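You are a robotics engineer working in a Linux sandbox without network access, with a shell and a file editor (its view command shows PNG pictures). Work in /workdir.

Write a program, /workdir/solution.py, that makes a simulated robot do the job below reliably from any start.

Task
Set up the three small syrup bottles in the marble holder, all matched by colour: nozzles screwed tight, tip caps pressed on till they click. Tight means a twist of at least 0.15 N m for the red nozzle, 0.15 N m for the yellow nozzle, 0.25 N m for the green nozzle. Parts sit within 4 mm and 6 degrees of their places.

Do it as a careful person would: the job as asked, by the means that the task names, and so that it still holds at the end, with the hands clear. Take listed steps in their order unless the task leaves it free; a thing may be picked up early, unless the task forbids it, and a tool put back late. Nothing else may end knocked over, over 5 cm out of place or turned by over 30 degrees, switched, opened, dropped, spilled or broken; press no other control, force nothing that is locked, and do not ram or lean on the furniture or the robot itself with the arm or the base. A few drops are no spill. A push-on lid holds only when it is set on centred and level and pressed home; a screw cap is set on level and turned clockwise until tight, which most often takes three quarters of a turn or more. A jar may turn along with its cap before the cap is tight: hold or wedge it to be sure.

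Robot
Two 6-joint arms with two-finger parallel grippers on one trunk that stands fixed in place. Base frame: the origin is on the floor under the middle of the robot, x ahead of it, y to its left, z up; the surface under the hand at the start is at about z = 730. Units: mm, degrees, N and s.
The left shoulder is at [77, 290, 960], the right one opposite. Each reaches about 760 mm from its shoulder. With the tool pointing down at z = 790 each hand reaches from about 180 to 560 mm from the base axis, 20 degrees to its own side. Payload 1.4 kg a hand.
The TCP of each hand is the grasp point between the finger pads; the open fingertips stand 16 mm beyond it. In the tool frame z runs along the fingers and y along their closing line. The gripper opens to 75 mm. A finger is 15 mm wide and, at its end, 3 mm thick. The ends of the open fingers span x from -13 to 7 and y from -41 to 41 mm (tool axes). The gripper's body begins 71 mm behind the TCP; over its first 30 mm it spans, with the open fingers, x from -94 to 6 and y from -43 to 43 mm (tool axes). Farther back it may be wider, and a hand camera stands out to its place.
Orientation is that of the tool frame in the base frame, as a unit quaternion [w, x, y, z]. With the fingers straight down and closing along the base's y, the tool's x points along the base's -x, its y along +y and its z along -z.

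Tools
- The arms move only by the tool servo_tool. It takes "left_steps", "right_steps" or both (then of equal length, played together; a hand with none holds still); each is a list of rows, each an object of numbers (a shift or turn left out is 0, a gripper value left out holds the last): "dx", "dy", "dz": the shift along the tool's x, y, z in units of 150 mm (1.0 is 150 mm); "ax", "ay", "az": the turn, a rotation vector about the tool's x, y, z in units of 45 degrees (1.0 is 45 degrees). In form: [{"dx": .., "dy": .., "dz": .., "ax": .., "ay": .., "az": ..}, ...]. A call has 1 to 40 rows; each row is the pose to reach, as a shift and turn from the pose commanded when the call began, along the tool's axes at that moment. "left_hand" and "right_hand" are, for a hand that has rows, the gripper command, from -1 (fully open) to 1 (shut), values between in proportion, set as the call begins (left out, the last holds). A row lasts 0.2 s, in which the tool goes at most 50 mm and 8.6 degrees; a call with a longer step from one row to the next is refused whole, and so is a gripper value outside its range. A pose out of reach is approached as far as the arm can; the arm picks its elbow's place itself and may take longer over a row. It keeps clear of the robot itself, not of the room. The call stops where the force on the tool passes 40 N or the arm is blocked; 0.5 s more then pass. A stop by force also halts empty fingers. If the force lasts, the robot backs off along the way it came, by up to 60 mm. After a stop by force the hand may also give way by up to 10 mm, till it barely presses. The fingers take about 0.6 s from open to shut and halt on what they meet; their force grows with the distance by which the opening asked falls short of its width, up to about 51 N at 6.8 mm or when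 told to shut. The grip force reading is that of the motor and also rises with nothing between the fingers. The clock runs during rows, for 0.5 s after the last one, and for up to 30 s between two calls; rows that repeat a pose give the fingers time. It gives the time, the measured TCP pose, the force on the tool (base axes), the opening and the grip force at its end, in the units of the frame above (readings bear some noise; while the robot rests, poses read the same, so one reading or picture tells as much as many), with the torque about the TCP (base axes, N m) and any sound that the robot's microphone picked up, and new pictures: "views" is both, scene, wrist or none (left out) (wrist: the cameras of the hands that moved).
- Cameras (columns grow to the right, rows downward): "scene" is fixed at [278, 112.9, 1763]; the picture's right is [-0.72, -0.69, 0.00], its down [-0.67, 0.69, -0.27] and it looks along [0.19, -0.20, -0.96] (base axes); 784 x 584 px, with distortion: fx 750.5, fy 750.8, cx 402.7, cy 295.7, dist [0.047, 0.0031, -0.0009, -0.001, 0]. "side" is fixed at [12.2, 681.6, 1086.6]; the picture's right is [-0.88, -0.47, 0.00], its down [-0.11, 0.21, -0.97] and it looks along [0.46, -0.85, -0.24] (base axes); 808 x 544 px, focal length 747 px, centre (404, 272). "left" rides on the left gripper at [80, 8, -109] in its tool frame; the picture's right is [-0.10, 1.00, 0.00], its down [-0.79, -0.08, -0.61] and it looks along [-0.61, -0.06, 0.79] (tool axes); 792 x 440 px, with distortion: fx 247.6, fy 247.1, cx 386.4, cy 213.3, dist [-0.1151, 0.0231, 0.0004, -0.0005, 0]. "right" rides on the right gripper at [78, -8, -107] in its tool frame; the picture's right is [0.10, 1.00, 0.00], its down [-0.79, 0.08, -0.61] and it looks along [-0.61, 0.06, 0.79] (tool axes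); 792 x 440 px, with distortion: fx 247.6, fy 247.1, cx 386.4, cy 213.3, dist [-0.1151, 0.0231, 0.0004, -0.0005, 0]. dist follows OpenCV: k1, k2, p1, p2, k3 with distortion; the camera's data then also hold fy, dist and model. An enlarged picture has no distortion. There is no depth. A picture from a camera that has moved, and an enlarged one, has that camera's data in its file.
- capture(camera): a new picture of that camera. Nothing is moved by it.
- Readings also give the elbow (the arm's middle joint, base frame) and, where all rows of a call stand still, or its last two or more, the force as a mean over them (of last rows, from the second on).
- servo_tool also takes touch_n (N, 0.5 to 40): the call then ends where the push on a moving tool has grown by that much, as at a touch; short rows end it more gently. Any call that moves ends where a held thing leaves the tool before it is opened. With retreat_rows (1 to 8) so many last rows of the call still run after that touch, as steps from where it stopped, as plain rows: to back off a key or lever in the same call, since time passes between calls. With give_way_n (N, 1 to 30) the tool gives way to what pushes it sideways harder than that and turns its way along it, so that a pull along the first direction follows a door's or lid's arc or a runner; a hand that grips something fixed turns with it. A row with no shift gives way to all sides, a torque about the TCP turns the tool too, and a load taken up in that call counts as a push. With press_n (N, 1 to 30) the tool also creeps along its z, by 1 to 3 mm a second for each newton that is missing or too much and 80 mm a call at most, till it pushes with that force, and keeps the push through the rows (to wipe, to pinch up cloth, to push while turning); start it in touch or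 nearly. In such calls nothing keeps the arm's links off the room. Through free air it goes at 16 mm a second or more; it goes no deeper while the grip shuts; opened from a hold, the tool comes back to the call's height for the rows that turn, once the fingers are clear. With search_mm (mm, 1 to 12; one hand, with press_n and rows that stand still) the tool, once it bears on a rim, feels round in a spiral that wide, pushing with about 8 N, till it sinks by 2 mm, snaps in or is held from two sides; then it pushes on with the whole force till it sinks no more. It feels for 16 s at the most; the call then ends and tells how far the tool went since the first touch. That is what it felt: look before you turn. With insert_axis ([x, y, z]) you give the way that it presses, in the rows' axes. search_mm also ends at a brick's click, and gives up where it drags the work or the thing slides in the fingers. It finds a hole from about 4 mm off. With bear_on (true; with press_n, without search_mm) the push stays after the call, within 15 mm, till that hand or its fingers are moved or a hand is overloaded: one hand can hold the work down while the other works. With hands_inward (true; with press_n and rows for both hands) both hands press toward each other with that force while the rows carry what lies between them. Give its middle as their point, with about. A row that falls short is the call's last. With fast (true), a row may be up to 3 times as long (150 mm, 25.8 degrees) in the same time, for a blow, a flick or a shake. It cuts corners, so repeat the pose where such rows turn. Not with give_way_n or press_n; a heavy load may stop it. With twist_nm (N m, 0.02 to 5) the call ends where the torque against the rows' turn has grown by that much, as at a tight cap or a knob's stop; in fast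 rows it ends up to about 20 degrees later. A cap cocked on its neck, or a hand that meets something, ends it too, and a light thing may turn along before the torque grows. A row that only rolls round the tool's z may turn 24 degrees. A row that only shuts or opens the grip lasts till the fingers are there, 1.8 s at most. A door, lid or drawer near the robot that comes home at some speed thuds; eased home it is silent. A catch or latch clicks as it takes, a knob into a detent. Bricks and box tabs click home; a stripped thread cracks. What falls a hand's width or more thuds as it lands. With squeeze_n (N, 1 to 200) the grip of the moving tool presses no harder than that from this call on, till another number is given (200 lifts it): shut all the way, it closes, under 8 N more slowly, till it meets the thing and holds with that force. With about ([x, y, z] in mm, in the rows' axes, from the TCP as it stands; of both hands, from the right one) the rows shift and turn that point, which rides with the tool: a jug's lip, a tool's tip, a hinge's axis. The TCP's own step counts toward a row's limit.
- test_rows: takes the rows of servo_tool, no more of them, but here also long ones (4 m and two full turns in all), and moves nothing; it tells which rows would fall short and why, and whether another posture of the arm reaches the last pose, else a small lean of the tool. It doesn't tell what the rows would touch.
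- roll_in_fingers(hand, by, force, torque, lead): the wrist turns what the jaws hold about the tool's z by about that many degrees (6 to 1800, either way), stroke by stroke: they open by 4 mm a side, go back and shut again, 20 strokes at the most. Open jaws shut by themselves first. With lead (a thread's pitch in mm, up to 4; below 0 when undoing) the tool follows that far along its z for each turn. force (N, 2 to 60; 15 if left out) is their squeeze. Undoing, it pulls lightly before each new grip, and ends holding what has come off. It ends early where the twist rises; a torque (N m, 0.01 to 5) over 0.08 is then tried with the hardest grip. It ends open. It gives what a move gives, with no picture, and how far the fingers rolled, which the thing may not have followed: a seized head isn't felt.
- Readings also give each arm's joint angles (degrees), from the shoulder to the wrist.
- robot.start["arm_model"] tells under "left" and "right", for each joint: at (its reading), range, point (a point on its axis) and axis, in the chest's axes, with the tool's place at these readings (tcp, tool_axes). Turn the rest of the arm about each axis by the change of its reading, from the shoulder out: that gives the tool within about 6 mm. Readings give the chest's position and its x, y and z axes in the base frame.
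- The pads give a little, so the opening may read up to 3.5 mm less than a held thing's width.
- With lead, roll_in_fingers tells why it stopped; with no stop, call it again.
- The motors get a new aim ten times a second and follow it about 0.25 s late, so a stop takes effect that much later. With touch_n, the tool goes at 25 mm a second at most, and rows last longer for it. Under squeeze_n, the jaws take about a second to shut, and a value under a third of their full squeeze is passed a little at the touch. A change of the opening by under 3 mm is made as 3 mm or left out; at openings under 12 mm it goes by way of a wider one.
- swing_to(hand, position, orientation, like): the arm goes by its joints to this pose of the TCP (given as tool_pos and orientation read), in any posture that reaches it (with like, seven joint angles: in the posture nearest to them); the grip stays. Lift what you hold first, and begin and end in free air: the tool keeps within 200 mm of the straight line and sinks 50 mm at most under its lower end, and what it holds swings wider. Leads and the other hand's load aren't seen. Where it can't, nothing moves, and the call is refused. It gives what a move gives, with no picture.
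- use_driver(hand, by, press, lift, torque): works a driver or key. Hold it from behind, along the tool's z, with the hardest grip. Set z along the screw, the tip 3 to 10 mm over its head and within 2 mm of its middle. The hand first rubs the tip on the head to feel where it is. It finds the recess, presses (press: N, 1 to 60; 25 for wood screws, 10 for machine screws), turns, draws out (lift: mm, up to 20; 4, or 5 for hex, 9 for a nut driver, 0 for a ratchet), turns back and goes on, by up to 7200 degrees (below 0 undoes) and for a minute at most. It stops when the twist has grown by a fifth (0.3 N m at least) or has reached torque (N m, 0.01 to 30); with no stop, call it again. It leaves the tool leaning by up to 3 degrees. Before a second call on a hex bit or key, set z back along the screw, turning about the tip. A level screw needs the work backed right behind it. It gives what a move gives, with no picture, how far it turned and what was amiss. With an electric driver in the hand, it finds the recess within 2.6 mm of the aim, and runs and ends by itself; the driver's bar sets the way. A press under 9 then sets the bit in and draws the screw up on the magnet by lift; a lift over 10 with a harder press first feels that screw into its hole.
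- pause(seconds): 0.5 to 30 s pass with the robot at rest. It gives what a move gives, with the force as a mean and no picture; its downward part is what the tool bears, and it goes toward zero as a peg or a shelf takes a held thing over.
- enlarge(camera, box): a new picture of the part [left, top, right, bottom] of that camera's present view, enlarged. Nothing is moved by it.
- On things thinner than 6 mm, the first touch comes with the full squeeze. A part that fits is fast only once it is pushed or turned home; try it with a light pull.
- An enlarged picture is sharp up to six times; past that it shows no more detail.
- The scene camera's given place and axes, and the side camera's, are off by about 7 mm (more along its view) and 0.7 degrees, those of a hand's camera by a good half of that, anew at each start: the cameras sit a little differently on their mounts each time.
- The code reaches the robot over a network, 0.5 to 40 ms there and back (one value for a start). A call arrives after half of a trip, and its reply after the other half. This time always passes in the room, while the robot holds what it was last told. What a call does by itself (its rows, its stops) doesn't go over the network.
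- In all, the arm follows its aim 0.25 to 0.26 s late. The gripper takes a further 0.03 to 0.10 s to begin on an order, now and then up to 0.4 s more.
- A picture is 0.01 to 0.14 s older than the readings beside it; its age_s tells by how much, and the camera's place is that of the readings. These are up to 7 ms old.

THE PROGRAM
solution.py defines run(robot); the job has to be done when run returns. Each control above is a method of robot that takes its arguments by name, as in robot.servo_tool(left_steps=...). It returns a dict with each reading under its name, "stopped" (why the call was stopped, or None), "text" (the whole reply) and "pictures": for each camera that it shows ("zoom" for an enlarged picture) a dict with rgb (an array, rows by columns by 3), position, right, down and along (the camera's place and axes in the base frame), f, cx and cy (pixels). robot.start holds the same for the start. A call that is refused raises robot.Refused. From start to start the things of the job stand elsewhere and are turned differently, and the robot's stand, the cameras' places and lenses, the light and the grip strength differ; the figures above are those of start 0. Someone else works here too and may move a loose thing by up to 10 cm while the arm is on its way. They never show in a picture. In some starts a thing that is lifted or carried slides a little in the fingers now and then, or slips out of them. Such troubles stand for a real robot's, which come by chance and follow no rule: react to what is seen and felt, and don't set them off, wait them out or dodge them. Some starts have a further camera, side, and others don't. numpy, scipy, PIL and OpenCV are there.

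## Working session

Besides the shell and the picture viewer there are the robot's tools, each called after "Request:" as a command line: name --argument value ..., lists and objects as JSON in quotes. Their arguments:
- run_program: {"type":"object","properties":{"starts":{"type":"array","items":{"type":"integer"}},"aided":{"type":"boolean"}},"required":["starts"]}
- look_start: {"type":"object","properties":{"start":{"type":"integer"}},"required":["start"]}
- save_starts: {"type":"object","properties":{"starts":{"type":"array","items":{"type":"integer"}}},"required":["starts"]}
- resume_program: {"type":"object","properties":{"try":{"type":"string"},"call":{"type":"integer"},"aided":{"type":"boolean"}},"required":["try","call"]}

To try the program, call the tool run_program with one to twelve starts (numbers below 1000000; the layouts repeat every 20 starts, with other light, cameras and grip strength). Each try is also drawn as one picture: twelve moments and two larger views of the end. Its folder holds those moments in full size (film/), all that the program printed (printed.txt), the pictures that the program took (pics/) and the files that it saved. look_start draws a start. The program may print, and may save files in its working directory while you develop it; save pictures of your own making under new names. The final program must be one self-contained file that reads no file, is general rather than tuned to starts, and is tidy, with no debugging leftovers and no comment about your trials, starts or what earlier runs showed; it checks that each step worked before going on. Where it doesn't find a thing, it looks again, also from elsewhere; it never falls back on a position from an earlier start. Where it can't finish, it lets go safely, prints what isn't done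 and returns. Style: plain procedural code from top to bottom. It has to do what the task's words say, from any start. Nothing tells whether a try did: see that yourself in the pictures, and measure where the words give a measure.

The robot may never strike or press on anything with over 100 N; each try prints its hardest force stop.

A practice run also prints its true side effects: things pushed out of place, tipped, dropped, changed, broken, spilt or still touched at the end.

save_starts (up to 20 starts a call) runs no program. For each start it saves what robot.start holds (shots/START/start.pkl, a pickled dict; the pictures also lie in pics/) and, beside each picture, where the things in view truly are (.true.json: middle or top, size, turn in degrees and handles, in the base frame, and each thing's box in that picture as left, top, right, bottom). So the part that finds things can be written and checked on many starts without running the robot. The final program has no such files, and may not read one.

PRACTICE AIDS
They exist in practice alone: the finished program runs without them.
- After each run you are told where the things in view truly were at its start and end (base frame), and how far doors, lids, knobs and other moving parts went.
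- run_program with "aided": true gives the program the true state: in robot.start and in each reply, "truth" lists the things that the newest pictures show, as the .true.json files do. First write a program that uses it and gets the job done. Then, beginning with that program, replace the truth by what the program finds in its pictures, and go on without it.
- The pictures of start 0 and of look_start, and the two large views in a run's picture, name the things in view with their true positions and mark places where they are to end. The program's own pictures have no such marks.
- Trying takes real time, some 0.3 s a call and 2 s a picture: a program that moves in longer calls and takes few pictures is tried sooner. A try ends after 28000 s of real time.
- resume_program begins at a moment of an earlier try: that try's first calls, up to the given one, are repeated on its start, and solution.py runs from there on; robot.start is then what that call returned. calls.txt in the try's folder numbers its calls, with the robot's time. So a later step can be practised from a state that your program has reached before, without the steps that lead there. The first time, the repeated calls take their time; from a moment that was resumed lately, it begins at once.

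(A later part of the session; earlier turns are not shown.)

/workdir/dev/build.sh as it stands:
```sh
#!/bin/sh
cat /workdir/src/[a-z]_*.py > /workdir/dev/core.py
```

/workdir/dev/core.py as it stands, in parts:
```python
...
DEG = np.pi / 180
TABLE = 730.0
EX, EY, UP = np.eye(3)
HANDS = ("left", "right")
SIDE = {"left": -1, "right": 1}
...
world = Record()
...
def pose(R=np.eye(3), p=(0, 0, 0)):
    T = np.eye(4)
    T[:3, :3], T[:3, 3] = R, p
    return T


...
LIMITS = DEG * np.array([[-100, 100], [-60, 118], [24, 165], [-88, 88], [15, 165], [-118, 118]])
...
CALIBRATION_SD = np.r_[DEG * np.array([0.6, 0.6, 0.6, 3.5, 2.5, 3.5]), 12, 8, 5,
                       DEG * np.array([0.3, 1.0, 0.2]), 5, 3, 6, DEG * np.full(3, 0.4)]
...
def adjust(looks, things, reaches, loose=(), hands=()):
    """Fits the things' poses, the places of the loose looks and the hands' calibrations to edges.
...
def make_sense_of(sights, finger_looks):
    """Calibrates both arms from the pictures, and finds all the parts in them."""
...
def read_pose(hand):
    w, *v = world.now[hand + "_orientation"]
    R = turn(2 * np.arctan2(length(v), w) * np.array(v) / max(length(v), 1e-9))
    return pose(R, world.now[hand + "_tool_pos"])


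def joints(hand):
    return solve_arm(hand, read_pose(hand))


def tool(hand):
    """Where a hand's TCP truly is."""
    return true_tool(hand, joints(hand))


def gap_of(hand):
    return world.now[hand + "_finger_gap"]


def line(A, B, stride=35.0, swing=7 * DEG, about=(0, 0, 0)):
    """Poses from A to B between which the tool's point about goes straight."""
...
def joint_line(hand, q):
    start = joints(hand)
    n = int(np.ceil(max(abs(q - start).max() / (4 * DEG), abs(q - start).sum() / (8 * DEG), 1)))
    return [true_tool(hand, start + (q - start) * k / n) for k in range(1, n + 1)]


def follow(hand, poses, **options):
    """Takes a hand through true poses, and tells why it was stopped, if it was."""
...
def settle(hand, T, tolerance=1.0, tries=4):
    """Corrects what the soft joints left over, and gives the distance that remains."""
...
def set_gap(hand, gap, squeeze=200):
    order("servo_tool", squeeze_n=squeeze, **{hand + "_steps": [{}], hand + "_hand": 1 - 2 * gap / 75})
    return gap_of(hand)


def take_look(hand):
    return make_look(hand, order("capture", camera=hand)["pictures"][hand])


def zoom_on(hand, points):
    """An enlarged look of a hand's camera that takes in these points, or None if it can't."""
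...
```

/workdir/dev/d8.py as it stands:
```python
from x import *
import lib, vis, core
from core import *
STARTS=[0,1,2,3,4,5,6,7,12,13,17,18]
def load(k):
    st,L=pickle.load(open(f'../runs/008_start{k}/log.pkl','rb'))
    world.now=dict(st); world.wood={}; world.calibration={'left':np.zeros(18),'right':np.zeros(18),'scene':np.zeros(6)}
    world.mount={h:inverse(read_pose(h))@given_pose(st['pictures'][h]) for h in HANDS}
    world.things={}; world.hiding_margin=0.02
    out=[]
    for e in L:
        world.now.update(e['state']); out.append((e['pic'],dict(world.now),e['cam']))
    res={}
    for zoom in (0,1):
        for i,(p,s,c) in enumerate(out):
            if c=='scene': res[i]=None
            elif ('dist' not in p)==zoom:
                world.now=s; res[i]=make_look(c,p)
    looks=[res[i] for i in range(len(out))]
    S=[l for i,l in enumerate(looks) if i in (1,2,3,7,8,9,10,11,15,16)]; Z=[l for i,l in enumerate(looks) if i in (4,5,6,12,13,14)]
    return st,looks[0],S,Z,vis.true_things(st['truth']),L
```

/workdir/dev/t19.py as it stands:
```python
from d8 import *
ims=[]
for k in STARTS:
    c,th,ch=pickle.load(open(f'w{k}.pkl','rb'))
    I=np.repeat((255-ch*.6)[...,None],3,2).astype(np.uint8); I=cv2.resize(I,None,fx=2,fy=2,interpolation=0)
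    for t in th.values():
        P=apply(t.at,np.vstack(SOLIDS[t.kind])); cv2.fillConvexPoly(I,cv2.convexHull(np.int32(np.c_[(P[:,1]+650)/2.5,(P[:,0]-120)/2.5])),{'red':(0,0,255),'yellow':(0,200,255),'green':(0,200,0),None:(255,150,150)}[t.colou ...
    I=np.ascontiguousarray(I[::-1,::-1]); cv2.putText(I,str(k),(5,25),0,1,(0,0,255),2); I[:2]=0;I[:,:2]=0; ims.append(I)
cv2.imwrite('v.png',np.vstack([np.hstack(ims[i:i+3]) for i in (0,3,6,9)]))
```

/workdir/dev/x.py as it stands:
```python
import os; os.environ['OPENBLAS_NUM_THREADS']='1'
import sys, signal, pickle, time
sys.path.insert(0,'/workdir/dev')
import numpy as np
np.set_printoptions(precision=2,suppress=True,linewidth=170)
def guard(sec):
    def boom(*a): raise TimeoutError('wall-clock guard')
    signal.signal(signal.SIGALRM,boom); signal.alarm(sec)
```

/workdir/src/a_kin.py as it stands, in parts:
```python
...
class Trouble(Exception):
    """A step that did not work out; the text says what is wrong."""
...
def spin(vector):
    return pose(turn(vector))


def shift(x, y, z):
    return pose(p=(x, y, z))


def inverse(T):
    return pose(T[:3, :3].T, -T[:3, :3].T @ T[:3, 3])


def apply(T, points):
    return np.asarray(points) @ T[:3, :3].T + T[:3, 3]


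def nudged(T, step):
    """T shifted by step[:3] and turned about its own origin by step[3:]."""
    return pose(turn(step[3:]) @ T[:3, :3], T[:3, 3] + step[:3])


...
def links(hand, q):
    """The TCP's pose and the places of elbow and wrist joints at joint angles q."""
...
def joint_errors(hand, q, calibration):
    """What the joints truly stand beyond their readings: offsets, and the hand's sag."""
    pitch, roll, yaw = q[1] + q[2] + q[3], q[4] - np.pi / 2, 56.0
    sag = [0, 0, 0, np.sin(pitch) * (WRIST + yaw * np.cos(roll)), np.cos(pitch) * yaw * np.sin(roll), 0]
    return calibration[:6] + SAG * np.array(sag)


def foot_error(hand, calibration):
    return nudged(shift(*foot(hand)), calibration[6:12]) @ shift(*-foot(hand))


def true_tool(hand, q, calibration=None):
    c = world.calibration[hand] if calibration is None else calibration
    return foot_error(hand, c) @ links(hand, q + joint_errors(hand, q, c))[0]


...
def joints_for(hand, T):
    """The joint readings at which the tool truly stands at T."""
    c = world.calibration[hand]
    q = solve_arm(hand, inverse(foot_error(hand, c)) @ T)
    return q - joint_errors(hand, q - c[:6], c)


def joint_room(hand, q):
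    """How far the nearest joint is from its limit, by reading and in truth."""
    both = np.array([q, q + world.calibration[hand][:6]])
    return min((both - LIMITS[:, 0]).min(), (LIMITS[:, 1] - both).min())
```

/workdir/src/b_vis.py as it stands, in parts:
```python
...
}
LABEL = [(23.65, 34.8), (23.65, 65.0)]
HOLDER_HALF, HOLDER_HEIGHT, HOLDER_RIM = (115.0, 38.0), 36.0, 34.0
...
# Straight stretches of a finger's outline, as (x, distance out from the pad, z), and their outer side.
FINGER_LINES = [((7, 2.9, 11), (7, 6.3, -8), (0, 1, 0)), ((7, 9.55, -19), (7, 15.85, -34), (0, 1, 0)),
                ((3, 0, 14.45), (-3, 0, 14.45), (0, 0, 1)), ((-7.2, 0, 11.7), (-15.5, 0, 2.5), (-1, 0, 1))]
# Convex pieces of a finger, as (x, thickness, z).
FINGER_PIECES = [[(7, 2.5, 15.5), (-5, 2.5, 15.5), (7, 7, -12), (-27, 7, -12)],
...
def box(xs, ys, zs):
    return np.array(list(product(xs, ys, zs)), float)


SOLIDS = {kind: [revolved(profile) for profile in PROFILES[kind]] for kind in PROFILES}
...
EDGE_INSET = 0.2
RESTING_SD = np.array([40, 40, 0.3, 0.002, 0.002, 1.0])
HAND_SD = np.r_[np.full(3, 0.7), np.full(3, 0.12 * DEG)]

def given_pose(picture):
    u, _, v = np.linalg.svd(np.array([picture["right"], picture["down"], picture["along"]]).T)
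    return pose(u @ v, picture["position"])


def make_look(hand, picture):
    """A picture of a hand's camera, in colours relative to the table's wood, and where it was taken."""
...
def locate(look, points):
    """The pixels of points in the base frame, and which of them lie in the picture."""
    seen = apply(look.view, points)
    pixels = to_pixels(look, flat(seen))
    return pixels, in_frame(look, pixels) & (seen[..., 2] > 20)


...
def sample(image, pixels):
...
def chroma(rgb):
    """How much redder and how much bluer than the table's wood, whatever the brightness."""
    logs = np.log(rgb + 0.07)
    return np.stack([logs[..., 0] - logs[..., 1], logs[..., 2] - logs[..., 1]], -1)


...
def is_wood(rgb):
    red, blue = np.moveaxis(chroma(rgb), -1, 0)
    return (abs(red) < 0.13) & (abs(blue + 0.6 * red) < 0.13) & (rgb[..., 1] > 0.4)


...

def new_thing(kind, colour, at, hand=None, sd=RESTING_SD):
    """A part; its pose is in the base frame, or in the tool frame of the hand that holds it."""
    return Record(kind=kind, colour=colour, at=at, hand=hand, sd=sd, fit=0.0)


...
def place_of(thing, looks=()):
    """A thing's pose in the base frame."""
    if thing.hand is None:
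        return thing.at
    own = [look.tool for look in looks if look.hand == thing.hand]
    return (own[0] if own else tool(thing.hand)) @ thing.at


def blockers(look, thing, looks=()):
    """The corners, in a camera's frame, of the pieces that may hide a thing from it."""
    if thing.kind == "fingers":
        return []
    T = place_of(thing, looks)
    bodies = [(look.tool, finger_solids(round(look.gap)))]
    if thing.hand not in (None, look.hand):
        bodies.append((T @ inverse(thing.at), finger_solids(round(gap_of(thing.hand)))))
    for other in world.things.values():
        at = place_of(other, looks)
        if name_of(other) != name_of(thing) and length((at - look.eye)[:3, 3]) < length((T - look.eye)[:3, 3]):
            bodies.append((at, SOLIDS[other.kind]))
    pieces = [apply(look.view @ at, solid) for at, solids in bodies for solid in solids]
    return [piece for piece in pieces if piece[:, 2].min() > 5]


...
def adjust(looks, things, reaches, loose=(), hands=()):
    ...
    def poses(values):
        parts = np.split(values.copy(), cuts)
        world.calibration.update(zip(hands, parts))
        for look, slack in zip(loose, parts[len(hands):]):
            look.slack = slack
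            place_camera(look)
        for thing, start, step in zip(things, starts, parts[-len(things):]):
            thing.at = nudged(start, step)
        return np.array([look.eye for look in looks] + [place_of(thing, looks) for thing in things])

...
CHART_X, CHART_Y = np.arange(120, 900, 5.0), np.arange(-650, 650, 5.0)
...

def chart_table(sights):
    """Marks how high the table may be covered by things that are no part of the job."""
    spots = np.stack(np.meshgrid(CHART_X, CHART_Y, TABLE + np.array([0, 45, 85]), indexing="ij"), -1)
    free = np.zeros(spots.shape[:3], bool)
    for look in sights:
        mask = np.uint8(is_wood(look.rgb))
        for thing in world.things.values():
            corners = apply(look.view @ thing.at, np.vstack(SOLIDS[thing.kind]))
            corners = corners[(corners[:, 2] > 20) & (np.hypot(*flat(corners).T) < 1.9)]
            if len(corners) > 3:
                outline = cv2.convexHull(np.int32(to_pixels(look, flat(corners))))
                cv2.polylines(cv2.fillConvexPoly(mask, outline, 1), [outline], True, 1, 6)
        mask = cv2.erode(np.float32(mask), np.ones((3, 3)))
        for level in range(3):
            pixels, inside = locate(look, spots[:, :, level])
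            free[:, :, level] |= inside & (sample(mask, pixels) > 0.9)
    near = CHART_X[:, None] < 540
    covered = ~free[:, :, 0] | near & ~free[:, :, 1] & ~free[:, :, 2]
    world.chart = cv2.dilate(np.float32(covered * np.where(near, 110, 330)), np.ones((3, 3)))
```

View /workdir/dev/v.png

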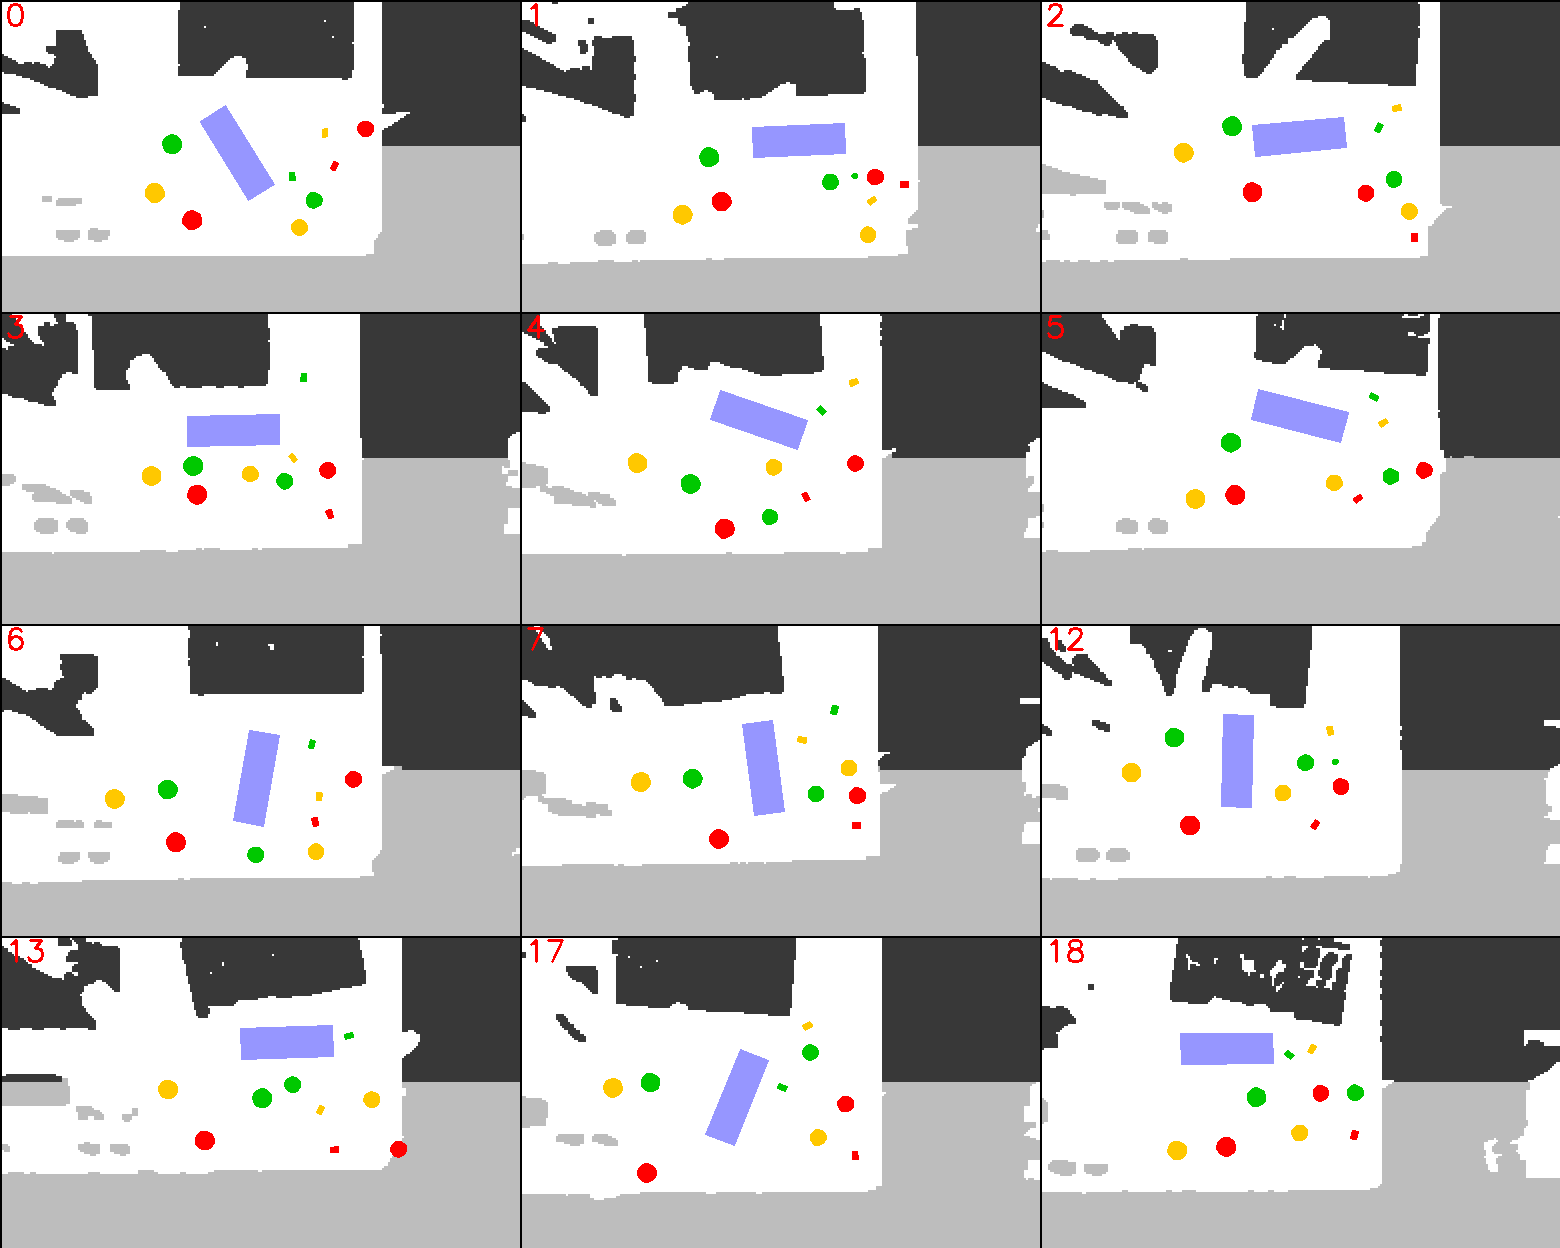

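```bash
cd /workdir; python - <<'E'
s=open('src/b_vis.py').read()
a=s.index('FINGER_LINES = ['); b=s.index('# Convex pieces of a finger')
s=s[:a]+'''FINGER_LINES = [((7.5, 2.9, 10.4), (7.5, 6.3, -8.6), (0, 1, 0)), ((7.5, 9.55, -19.6), (7.5, 15.85, -34.6), (0, 1, 0)),
                ((3.5, 0, 13.85), (-2.5, 0, 13.85), (0, 0, 1)), ((-6.7, 0, 11.1), (-15, 0, 1.9), (-1, 0, 1))]
'''+s[b:]
a=s.index('def chart_table')
s=s[:a]+'''def chart_table(sights):
    """Guesses the height of all that is no part of the job from where the table isn't bare."""
    spots = np.stack(np.meshgrid(CHART_X, CHART_Y, [TABLE], indexing="ij"), -1)[:, :, 0]
    bare = np.zeros(spots.shape[:2], bool)
    for look in sights:
        mat = (chroma(look.rgb)[..., 0] < -0.18) & (look.rgb[..., 1] > 0.6)
        pixels, inside = locate(look, spots)
        bare |= inside & (sample(cv2.erode(np.float32(is_wood(look.rgb) | mat), np.ones((3, 3))), pixels) > 0.9)
    bare = cv2.medianBlur(np.uint8(bare), 5) > 0
    for thing in world.things.values():
        bare |= distance_to(thing, spots) < 22
    inset = 5 * cv2.distanceTransform(np.uint8(~bare), cv2.DIST_L2, 3)
    world.chart = np.minimum(3 * inset + 30 * ~bare, np.where(CHART_X < 540, 110, 330)[:, None])


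'''
s=s.replace("RESTING_SD = np.array([40, 40, 0.3, 0.002, 0.002, 1.0])\n",'''# How far a part may be from where it is thought to be, along and about its own axes.
STANDING_SD = np.array([40, 40, 0.3, 0.002, 0.002, 1e-4])
LYING_SD = np.array([0.3, 40, 40, 1.0, 0.002, 1e-4])
HOLDER_SD = np.array([40, 40, 0.3, 0.002, 0.002, 1.0])
HELD_SD = np.array([2.0, 0.3, 2.0, 0.005, 0.1, 1e-4])
''')
s=s.replace('''def new_thing(kind, colour, at, hand=None, sd=RESTING_SD):
    """A part; its pose is in the base frame, or in the tool frame of the hand that holds it."""
    return Record(kind=kind, colour=colour, at=at, hand=hand, sd=sd, fit=0.0)
''','''def new_thing(kind, colour, at, hand=None, sd=None):
    """A part; its pose is in the base frame, or in the tool frame of the hand that holds it."""
    if sd is None:
        sd = HOLDER_SD if kind == "holder" else STANDING_SD if abs(at[2, 2]) > 0.7 else LYING_SD
    return Record(kind=kind, colour=colour, at=at, hand=hand, sd=sd, fit=0.0)
''')
s=s.replace("thing.at = nudged(start, step)","thing.at = start @ nudged(np.eye(4), step)")
s=s.replace('''def blockers(''','''def distance_to(thing, points):
    """How far points in the base frame lie outside a thing."""
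    local = apply(inverse(place_of(thing)), points)
    if thing.kind == "holder":
        excess = [abs(local - UP * HOLDER_HEIGHT / 2) - (*HOLDER_HALF, HOLDER_HEIGHT / 2)]
    else:
        radius = np.hypot(local[..., 0], local[..., 1])
        excess = [np.stack([radius - r, abs(local[..., 2] - (low + high) / 2) - (high - low) / 2], -1)
                  for r, low, high in CYLINDERS[thing.kind]]
    return np.min([np.linalg.norm(np.maximum(e, 0), axis=-1) + np.minimum(e.max(-1), 0) for e in excess], 0)


def blockers(''')
s=s.replace("LABEL = [",'''# The same parts roughly, as cylinders (radius, bottom, top).
CYLINDERS = {"nozzle": [(19.7, 0, 15.3), (8.3, 15.3, 38.6)], "cap": [(7, -10, 10)],
             "bottle": [(23.5, 0, 102), (17, 102, 120)]}
LABEL = [''')
open('src/b_vis.py','w').write(s)
E
cat > src/d_plan.py <<'E'
# ---------------------------------------------------------------- planning

TRAVEL_HEIGHT = 126.0
PARK = DEG * np.array([-30, 5, 102, 70, 90, -30])
SURVEY = DEG * np.array([[-5, 15, 103, 47, 73, -42], [51, 11, 119, 37, 122, -96], [52, 18, 91, 61, 94, 44],
                         [50, 28, 80, 73, 111, 70], [1, 13, 120, 58, 59, 70]])
# The gripper's body, motor, camera and camera stalk as balls (x, y, z, radius).
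HAND_BALLS = np.array([(x, y, -72, 18) for x in (-78, -44, -10) for y in (-42, 0, 42)]
                      + [(-44, 0, z, 33) for z in (-110, -140, -170)] + [(90, 0, -118, 26)]
                      + [(x, 0, -125, 12) for x in (5, 30, 55)], float)


@cache
def hand_balls(gap):
    """Balls that make up a gripper; those of the fingers are points on their surface."""
    points = []
    for z in (15, 9, 2, -6, -15, -25, -36, -50):
        far = np.interp(z, (-50, -38, -12, 15), (-94, -60, -27, -5))
        thickness = np.interp(z, (-48, -12, 15), (25, 7, 3))
        points += [(x, s * (gap / 2 + out), z, 0) for x in np.linspace(7, far, int((7 - far) / 14) + 2)
                   for s in (-1, 1) for out in (0, thickness)]
    return np.vstack([points, HAND_BALLS])


def arm_balls(hand, q, gap, load=()):
    """Balls in the base frame that make up an arm, and the parts (kind, pose in the hand) in it."""
    c = world.calibration[hand]
    T, elbow, pitch, wrist = links(hand, q + joint_errors(hand, q, c))
    own = hand_balls(round(gap))
    points = [apply(T, own[:, :3]), np.linspace(pitch, elbow, 6), [wrist, (wrist + pitch) / 2]]
    points += [apply(T @ at, np.vstack(SOLIDS[kind])[::2]) for kind, at in load]
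    points = apply(foot_error(hand, c), np.vstack(points))
    return points, np.r_[own[:, 3], np.full(8, 42), np.zeros(len(points) - len(own) - 8)]


def load_of(hand):
    return [(thing.kind, thing.at) for thing in world.things.values() if thing.hand == hand]


def other_hand(hand):
    return HANDS[hand == "left"]


def clearance(points, radii, things):
    """The least distance from balls to these things."""
    return min([(distance_to(thing, points) - radii).min() for thing in things] + [99])


def intrusion(points, radii):
    """How deep balls reach into what is charted, or into the robot's trunk."""
    rows = np.clip(np.searchsorted(CHART_X, points[:, 0]), 0, len(CHART_X) - 1)
    columns = np.clip(np.searchsorted(CHART_Y, points[:, 1]), 0, len(CHART_Y) - 1)
    trunk = np.minimum(130 - points[:, 0], 200 - abs(points[:, 1])) + radii
    return max((TABLE + world.chart[rows, columns] - points[:, 2] + radii).max() / 3, trunk.max(), 0)


def arm_distance(points, radii, other):
    """The least distance from balls to an arm's balls."""
    squares = (points ** 2).sum(1)[:, None] + (other[0] ** 2).sum(1) - 2 * points @ other[0].T
    return (np.sqrt(np.maximum(squares, 0)) - radii[:, None] - other[1]).min()


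def resting_things(but=()):
    return [thing for thing in world.things.values()
            if thing.hand is None and all(thing is not spared for spared in but)]


def reach_cost(hand, T):
    """The joint angles for a pose, and a cost for nearness to their limits; infinite beyond them."""
    q = joints_for(hand, T)
    room = joint_room(hand, q) / DEG
    return q, np.inf if room < 2 else 0.15 * max(12 - room, 0) ** 2


def pose_cost(hand, T, gap, load=(), but=()):
    """How bad it would be to have a hand at T, amid all things but these."""
    q, cost = reach_cost(hand, T)
    if cost < np.inf:
        points, radii = arm_balls(hand, q, gap, load)
        room = clearance(points, radii, resting_things(but))
        bulky = radii > 0
        room = min(room, (points[bulky, 2] - radii[bulky]).min() - TABLE)
        cost += np.inf if room < 1.5 else 0.2 * max(14 - room, 0) ** 2 + intrusion(points, radii)
    return cost


def between(start, end, most):
    """Joint angles from start to end in steps of at most this angle."""
    n = int(np.ceil(max(abs(end - start).max() / most, 1)))
    return [start + (end - start) * k / n for k in range(1, n + 1)]


def travel(hand, goal):
    """Takes a hand to these joint angles, high above the table and clear of all that is known."""
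    start, load, things = joints(hand), load_of(hand), resting_things()
    mate = other_hand(hand)
    mate_balls = arm_balls(mate, joints(mate), gap_of(mate), load_of(mate))
    mate_balls = [column[mate_balls[1] > 0] for column in mate_balls[:1]] + [mate_balls[1][mate_balls[1] > 0] + 12]

    def margins(q):
        points, radii = arm_balls(hand, q, gap_of(hand), load)
        upright = [(true_tool(hand, q) @ at)[2, 2] for kind, at in load if kind == "bottle"]
        return np.array([clearance(points, radii, things) - 22, -intrusion(points, radii),
                         arm_distance(points, radii, mate_balls) - 25, 300 * (min(upright + [1]) - 0.93),
                         (points[:, 2] - radii).min() - TABLE - TRAVEL_HEIGHT])

    def raised(q, extra):
        T, path = true_tool(hand, q), [q]
        for rise in np.arange(12, max(-margins(q)[4], 0) + extra + 12, 12):
            higher = joints_for(hand, shift(0, 0, rise) @ T)
            if joint_room(hand, higher) > 1 * DEG:
                path.append(higher)
        return path

    allowed = np.minimum(np.minimum(margins(start), margins(goal)), 0) - 2
    random, best = np.random.default_rng(0), (np.inf, None)
    for trial in range(60):
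        extra = (0, 25, 60)[trial % 3]
        up, down = raised(start, extra), raised(goal, extra)[::-1]
        via = (up[-1] + down[0]) / 2
        if trial >= 3:
            T = nudged(true_tool(hand, via), random.normal(0, 1, 6) * (70, 70, 40, 0.1, 0.2, 0.4))
            via = np.clip(joints_for(hand, T), LIMITS[:, 0] + 10 * DEG, LIMITS[:, 1] - 10 * DEG)
        across = between(up[-1], via, 3.5 * DEG) + between(via, down[0], 3.5 * DEG)
        path = up[1:] + across + down[1:]
        lacks = np.array([np.maximum(-margins(q), 0) for q in path])
        excess = np.maximum(lacks + allowed, 0).max(0).sum()
        cost = 10 * excess + lacks[:, :3].sum() / 10 + lacks[len(up) - 1:][:len(across), 4].max() + len(path) / 3
        if cost < best[0]:
            best = cost, path, excess
        if best[2] == 0 and best[0] < 25 + trial:
            break
    if best[2] > 14:
        raise Trouble(f"no free way for the {hand} hand")
    if follow(hand, [true_tool(hand, q) for q in best[1]]):
        raise Trouble(f"the {hand} hand was stopped on its way: {world.now['stopped']}")


def pointing(heading, tilt):
    """The tool leaning from straight down, its fingers toward the heading and closing level."""
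    return spin(UP * heading) @ spin(EY * (np.pi - tilt))


def survey():
    """Both hands look over the table; gives the pictures, and one of each hand's open fingers."""
    sights, finger_looks = [], []
    for hand in HANDS:
        follow(hand, joint_line(hand, PARK))
    for hand in HANDS:
        set_gap(hand, 0)
        for k, q in enumerate(SURVEY):
            follow(hand, joint_line(hand, q))
            sights.append(take_look(hand))
            if k == 2:
                set_gap(hand, 75)
                finger_looks.append(zoom_on(hand, apply(tool(hand), box((7, -25), (-50, 50), (16, -25)))))
                set_gap(hand, 0)
        follow(hand, joint_line(hand, PARK))
    return sights, finger_looks


def begin(robot):
    world.robot, world.now, world.things, world.wood = robot, dict(robot.start), {}, {}
    world.calibration = {hand: np.zeros(len(CALIBRATION_SD)) for hand in HANDS}
    world.mount = {hand: inverse(read_pose(hand)) @ given_pose(robot.start["pictures"][hand]) for hand in HANDS}
    world.lens = {hand: make_look(hand, robot.start["pictures"][hand]) for hand in HANDS}
    world.wood = {}


E
sh dev/build.sh; cd dev; (timeout 400 python t14.py 0 1 2 3 4 5 > o1.txt 2>&1 & timeout 400 python t14.py 6 7 12 13 17 18 > o2.txt 2>&1; wait); cut -c1-210 o1.txt | grep -v '^$'; cat o2.txt; timeout 60 python t19.py
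```

```text
10s lab 2.0 0 wh 0.2/0.92/0° rb 0.2/0.75 yb 0.1/0.72 gb 0.3/0.79 rn 0.4/0.94 rc 0.8/0.94/178° yn 0.7/0.87 yc 0.9/0.91/178° gn 0.3/0.90 gc 0.6/0.90/1°
11s lab -7.6 1 wh 0.4/0.86/179° rb 0.7/0.68 yb 0.7/0.73 gb 0.6/0.81 rn 0.5/0.96 rc 1.0/0.76/178° yn 0.6/0.88 yc 0.7/0.91/1° gn 0.5/0.93 gc 1.3/0.90/0°
10s lab 2.9 2 wh 0.4/0.91/0° rb 0.6/0.72 yb 0.7/0.80 gb 0.6/0.82 rn 0.4/0.95 rc 0.5/0.94/180° yn 0.8/0.90 yc 1.1/0.88/175° gn 0.3/0.94 gc 0.6/0.85/180°
9s lab 2.7 3 wh 0.1/0.82/0° rb 0.8/0.72 yb 0.7/0.71 gb 0.5/0.76 rn 0.5/0.95 rc 0.7/0.92/180° yn 0.2/0.95 yc 1.0/0.87/1° gn 0.9/0.94 gc 0.7/0.67/4°
9s lab 2.6 4 wh 0.5/0.84/0° rb 0.5/0.73 yb 0.9/0.73 gb 0.3/0.78 rn 0.2/0.97 rc 0.5/0.94/179° yn 0.2/0.94 yc 0.9/0.87/6° gn 0.4/0.94 gc 0.1/0.91/1°
9s lab -8.3 5 wh 0.3/0.86/180° rb 0.4/0.77 yb 1.2/0.76 gb 0.9/0.81 rn 1.1/0.94 rc 0.7/0.97/0° yn 0.8/0.95 yc 1.2/0.84/177° gn 0.3/0.92 gc 0.8/0.88/179°
10s lab -3.1 6 wh 0.2/0.90/180° rb 0.4/0.73 yb 0.3/0.79 gb 0.5/0.76 rn 0.2/0.96 rc 0.6/0.92/180° yn 0.6/0.92 yc 0.4/0.86/3° gn 0.3/0.93 gc 1.3/0.92/179°
10s lab -2.1 7 wh 0.4/0.88/180° rb 0.6/0.75 yb 0.3/0.76 gb 0.4/0.77 rn 0.2/0.95 rc 0.2/0.93/2° yn 0.8/0.91 yc 0.8/0.76/11° gn 0.4/0.96 gc 0.5/0.80/0°
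9s lab 4.8 12 wh 0.4/0.84/0° rb 0.3/0.76 yb 0.4/0.77 gb 0.3/0.74 rn 0.6/0.97 rc 0.2/0.93/180° yn 0.3/0.93 yc 0.4/0.93/176° gn 0.6/0.98 gc 0.1/0.87/0°
9s lab -6.8 13 wh 0.6/0.81/180° rb 0.6/0.74 yb 0.5/0.71 gb 0.2/0.80 rn 0.3/0.93 rc 0.5/0.85/178° yn 0.2/0.87 yc 0.4/0.94/1° gn 0.4/0.97 gc 0.8/0.94/1°
9s lab -5.5 17 wh 0.2/0.86/180° rb 0.9/0.79 yb 0.7/0.71 gb 0.1/0.77 rn 0.7/0.98 rc 1.5/0.90/0° yn 0.7/0.92 yc 1.0/0.85/176° gn 0.5/0.96 gc 0.5/0.89/179°
12s lab 2.2 18 wh 0.3/0.75/1° rb 0.6/0.70 yb 1.5/0.68 gb 0.2/0.76 rn 0.6/0.98 rc 1.7/0.83/178° yn 0.8/0.94 yc 0.7/0.81/176° gn 0.8/0.95 gc 0.3/0.94/179°
```

```bash
cd /workdir; cat >> dev/x.py <<'E'
def instrument(core):
    w=core.world; plain=core.order; w.calls=0; w.verbose=False
    def order(control,**k):
        r=plain(control,**k); w.calls+=1
        if w.verbose or r.get('stopped'): print('   [%d]'%w.calls,control,{a:b for a,b in k.items() if 'steps' not in a},'stopped:',r.get('stopped'))
        return r
    core.order=order
def checkpoint(w,name):
    pickle.dump({k:v for k,v in vars(w).items() if k not in('robot','now')},open(name+'.pkl','wb')); print('checkpoint',name,'call',w.calls,flush=True)
def restore(w,robot,path):
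    vars(w).update(pickle.load(open(path,'rb'))); w.robot=robot; w.now=dict(robot.start)
def tru(w,word):
    return ' '.join('%s %s yaw %s tilt %s|'%(t['name'][:12],t['centre'],t['yaw'],t['tilt']) for t in w.now.get('truth',[]) if any(x in t['name'] for x in word))
E
cat > solution.py <<'E'
import sys; sys.path.insert(0,'/workdir/dev')
from x import *
import core; instrument(core)
from core import *
def show(h,tag=''):
    T=tool(h); print(tag,T[:3,3],'F',np.array(world.now[h+'_wrist_force']),'M',np.array(world.now[h+'_ft_torque']),'gap',gap_of(h),world.now[h+'_gripper_force'],flush=True)
def run(robot):
    guard(900)
    begin(robot); S,Z=survey(); make_sense_of(S,Z); chart_table(S); checkpoint(world,'c0')
    for h,p in (('right',(330,-200)),('left',(320,40))):
        T=shift(*p,TABLE+60)@pointing(SIDE[h]*.5,0); travel(h,joints_for(h,T)); T=shift(0,0,-38)@T
        follow(h,line(tool(h),T)); settle(h,T); show(h,'above')
        for i in range(9):
            follow(h,[shift(0,0,-2)@tool(h)]); show(h,'down')
        follow(h,line(tool(h),shift(0,0,40)@tool(h))); show(h,'up')
        if h=='right': travel(h,PARK)
    h='left'; N=world.things['nozzle','yellow']; B=world.things['bottle','yellow']
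    set_gap(h,62)
    G=lambda: N.at@shift(0,0,17.5)@pointing(-.9,0)@shift(-1,0,0)
    travel(h,joints_for(h,shift(0,0,50)@G()))
    z=zoom_on(h,apply(N.at,box((-35,35),(-35,35),(0,40)))); p=N.at[:3,3].copy(); adjust([z],[N],(5,2.5,1.2)); print('moved',N.at[:3,3]-p,N.fit)
    follow(h,line(tool(h),shift(0,0,8)@G())); print(settle(h,shift(0,0,8)@G())); print(settle(h,G())); show(h,'at')
    set_gap(h,0,30); show(h,'shut'); print(world.now['text'][:600])
    N.at=inverse(tool(h))@N.at; N.hand=h; print(N.at)
    N.at=N.at@spin(UP*np.arctan2(-N.at[1,0],N.at[1,1])); N.at[1,3]=0; N.sd=HELD_SD; print(N.at)
    Tn=lambda up:B.at@shift(0,0,120+up)
    def aim(up,head=-1.2):
        R=pointing(head,0)@N.at; return pose(R[:3,:3],Tn(up)[:3,3])@inverse(N.at)
    travel(h,joints_for(h,aim(12))); settle(h,aim(12))
    z=zoom_on(h,apply(B.at,box((-30,30),(-30,30),(20,170)))); p=B.at[:3,3].copy(); adjust([z],[N,B],(5,2.5,1.2)); print('moved',B.at[:3,3]-p,B.fit,N.fit,N.at); print(tru(world,['tea s','yellow noz']), place_of(N)[:3,3],B.at[:3,3])
    print(settle(h,aim(5),.6)); checkpoint(world,'c1')
    for i in range(8):
        follow(h,[shift(0,0,-2.5)@tool(h)]); show(h,'down'); print(place_of(N)[:3,3]-B.at[:3,3],tru(world,['tea s','yellow noz']))
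        if world.now[h+'_wrist_force'][2]>12: break
    take_look(h); print(tru(world,['tea s','yellow noz']))
    for i in range(5):
        follow(h,line(tool(h),tool(h)@N.at@spin(-UP*30*DEG)@inverse(N.at),about=N.at[:3,3]),press_n=10,views='wrist'); show(h,'turn'); print(joints(h)[5]/DEG,tru(world,['tea s','yellow noz']))
    print(world.now['text'][:900]); checkpoint(world,'c2')
E
```

```text
(no output)
```

Request:
run_program --starts '[0]' --aided true

```text
start 0: the program ran to its end; ended at 165 s after 108 calls; force stops 0; side effects: syrup yellow nozzle is still touched; picture: runs/009_start0/film.png
truly, at the start (base frame, mm): syrup holder middle [516.0, 60.0, 748.0], turned 32.0 degrees; small hibiscus syrup bottle middle [348.0, 172.0, 790.0], turned -35.0 degrees; small tea syrup bottle middle [416.0, 265.0, 790.0], turned -103.0 degrees; small mint syrup bottle middle [537.0, 222.0, 790.0], turned -72.0 degrees; red nozzle middle [576.0, -260.0, 749.0], turned -46.0 degrees; red tip cap middle [484.0, -183.0, 737.0], turned -21.0 degrees; yellow nozzle middle [331.0, -96.0, 749.0], turned -42.0 degrees; yellow tip cap middle [565.0, -159.0, 737.0], turned -176.0 degrees; green nozzle middle [398.0, -132.0, 749.0], turned 95.0 degrees; green tip cap middle [457.0, -78.0, 737.0], turned 5.0 degrees; infuser basket middle [324.0, -485.0, 757.0], turned -90.0 degrees; little teapot middle [367.0, -580.0, 771.0], turned 0.0 degrees; little cup middle [377.0, -405.0, 755.0], turned -90.0 degrees; little teapot lid middle [427.0, -485.0, 746.0], turned -90.0 degrees; timer pillar middle [384.0, 385.0, 787.0], turned -90.0 degrees; thumb nut middle [312.0, 395.0, 738.0], turned -90.0 degrees
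truly, at the end (base frame, mm): syrup holder middle [516.0, 60.0, 748.0], turned 32.0 degrees; small hibiscus syrup bottle middle [348.0, 172.0, 790.0], turned -35.0 degrees; small tea syrup bottle middle [416.0, 266.0, 790.0], turned -103.0 degrees; small mint syrup bottle middle [537.0, 222.0, 790.0], turned -72.0 degrees; red nozzle middle [576.0, -260.0, 749.0], turned -46.0 degrees; red tip cap middle [484.0, -183.0, 737.0], turned -21.0 degrees; yellow nozzle middle [416.0, 266.0, 861.0], turned -121.0 degrees; yellow tip cap middle [565.0, -159.0, 737.0], turned -176.0 degrees; green nozzle middle [398.0, -132.0, 749.0], turned 95.0 degrees; green tip cap middle [457.0, -78.0, 737.0], turned 5.0 degrees; timer pillar middle [384.0, 385.0, 787.0], turned -90.0 degrees; peg board middle [384.0, 420.0, 747.0], turned -90.0 degrees; thumb nut middle [312.0, 395.0, 738.0], turned -90.0 degrees; timer pillar middle [384.0, 455.0, 787.0], turned -90.0 degrees; infuser basket middle [324.0, -485.0, 757.0], turned -90.0 degrees; little cup middle [377.0, -405.0, 755.0], turned -90.0 degrees
lt 0|
down [418.49 261.11 866.86] F [ 1.1 -1.5  9.1] M [-0.15 -0.01 -0.05] gap 38.1 27.2
[ -0.06   0.49 118.76] small tea sy [416.0, 265.0, 790.0] yaw -103.0 tilt 0| yellow nozzl [416.0, 266.0, 869.0] yaw -60.0 tilt 0|
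down [418.59 261.4  866.66] F [1.5 0.  9.9] M [-0.22  0.01 -0.05] gap 38.1 27.5
[  0.06   0.76 118.56] small tea sy [416.0, 265.0, 790.0] yaw -103.0 tilt 0| yellow nozzl [416.0, 266.0, 869.0] yaw -60.0 tilt 0|
small tea sy [416.0, 265.0, 790.0] yaw -103.0 tilt 0| yellow nozzl [416.0, 266.0, 869.0] yaw -60.0 tilt 0|
turn [416.53 262.59 858.26] F [-1.2 -1.4  9.3] M [-0.05  0.33  0.08] gap 38.1 26.4
-84.79159844009835 small tea sy [415.0, 266.0, 790.0] yaw -103.0 tilt 0| yellow nozzl [415.0, 266.0, 861.0] yaw -89.0 tilt 1|
turn [416.03 262.67 857.6 ] F [ 0.9 -1.6 10.8] M [0.01 0.42 0.05] gap 38.1 26.8
-115.2276908285919 small tea sy [416.0, 266.0, 790.0] yaw -103.0 tilt 0| yellow nozzl [416.0, 266.0, 861.0] yaw -119.0 tilt 0|
turn [415.83 262.3  857.45] F [-3.6 -1.1  8.5] M [0.   0.26 0.03] gap 38.1 27.1
-116.84814811535718 small tea sy [416.0, 266.0, 790.0] yaw -103.0 tilt 0| yellow nozzl [416.0, 266.0, 861.0] yaw -121.0 tilt 0|
turn [416.03 262.79 857.46] F [-3.1  0.2  9.5] M [0.06 0.26 0.03] gap 38.1 27.0
-116.94080502015363 small tea sy [416.0, 266.0, 790.0] yaw -103.0 tilt 0| yellow nozzl [416.0, 266.0, 861.0] yaw -121.0 tilt 0|
turn [416.14 262.79 857.46] F [-2.3 -0.6  9.2] M [0.09 0.27 0.05] gap 38.1 26.6
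-116.94498554271439 small tea sy [416.0, 266.0, 790.0] yaw -103.0 tilt 0| yellow nozzl [416.0, 266.0, 861.0] yaw -121.0 tilt 0|
t: 164.7
left_tool_pos: [417.1, 262.6, 863.6]
left_orientation: [-0.015, 0.909, 0.416, 0.032]
left_wrist_force: [-2.3, -0.6, 9.2]
left_ft_torque: [0.09, 0.27, 0.05]
left_finger_gap: 38.1
left_gripper_force: 26.6
left_joint angles: [14.0, 17.9, 0.0, 111.9, 48.3, 93.7, -116.9]
left_elbow: [157.9, 276.1, 1211.0]
left hand out of reach, approached as far as the arm can: row 1 (row 1: joint 6 at its end (1 is at the shoulder); short by 0.0 mm and 6.0 degrees)
right_tool_pos: [282.9, -454.5, 968.7]
right_orientation: [0.023, -0.002, 1.0, -0.014]
right_wrist_force: [-0.2, -1.0, -0.3]
right_ft_torque: [-0.02, 0.02, 0.0]
right_finger_gap: 0.0
right_gripper_force: 36.9
right_joint angles: [-30.0, 5.1, 0.0, 101.4, 70.4, 90.1, -30.3]
right_elbow: [98.0, -321.9, 1222.9]
left joints allow a turn about the tool's z of: [0.0, -240.0]
chest position: [0.0, -0.1, 960.1]
chest axes: [[1.0, 0.0, 0.0002], [0
checkpoint c2 call 108
```

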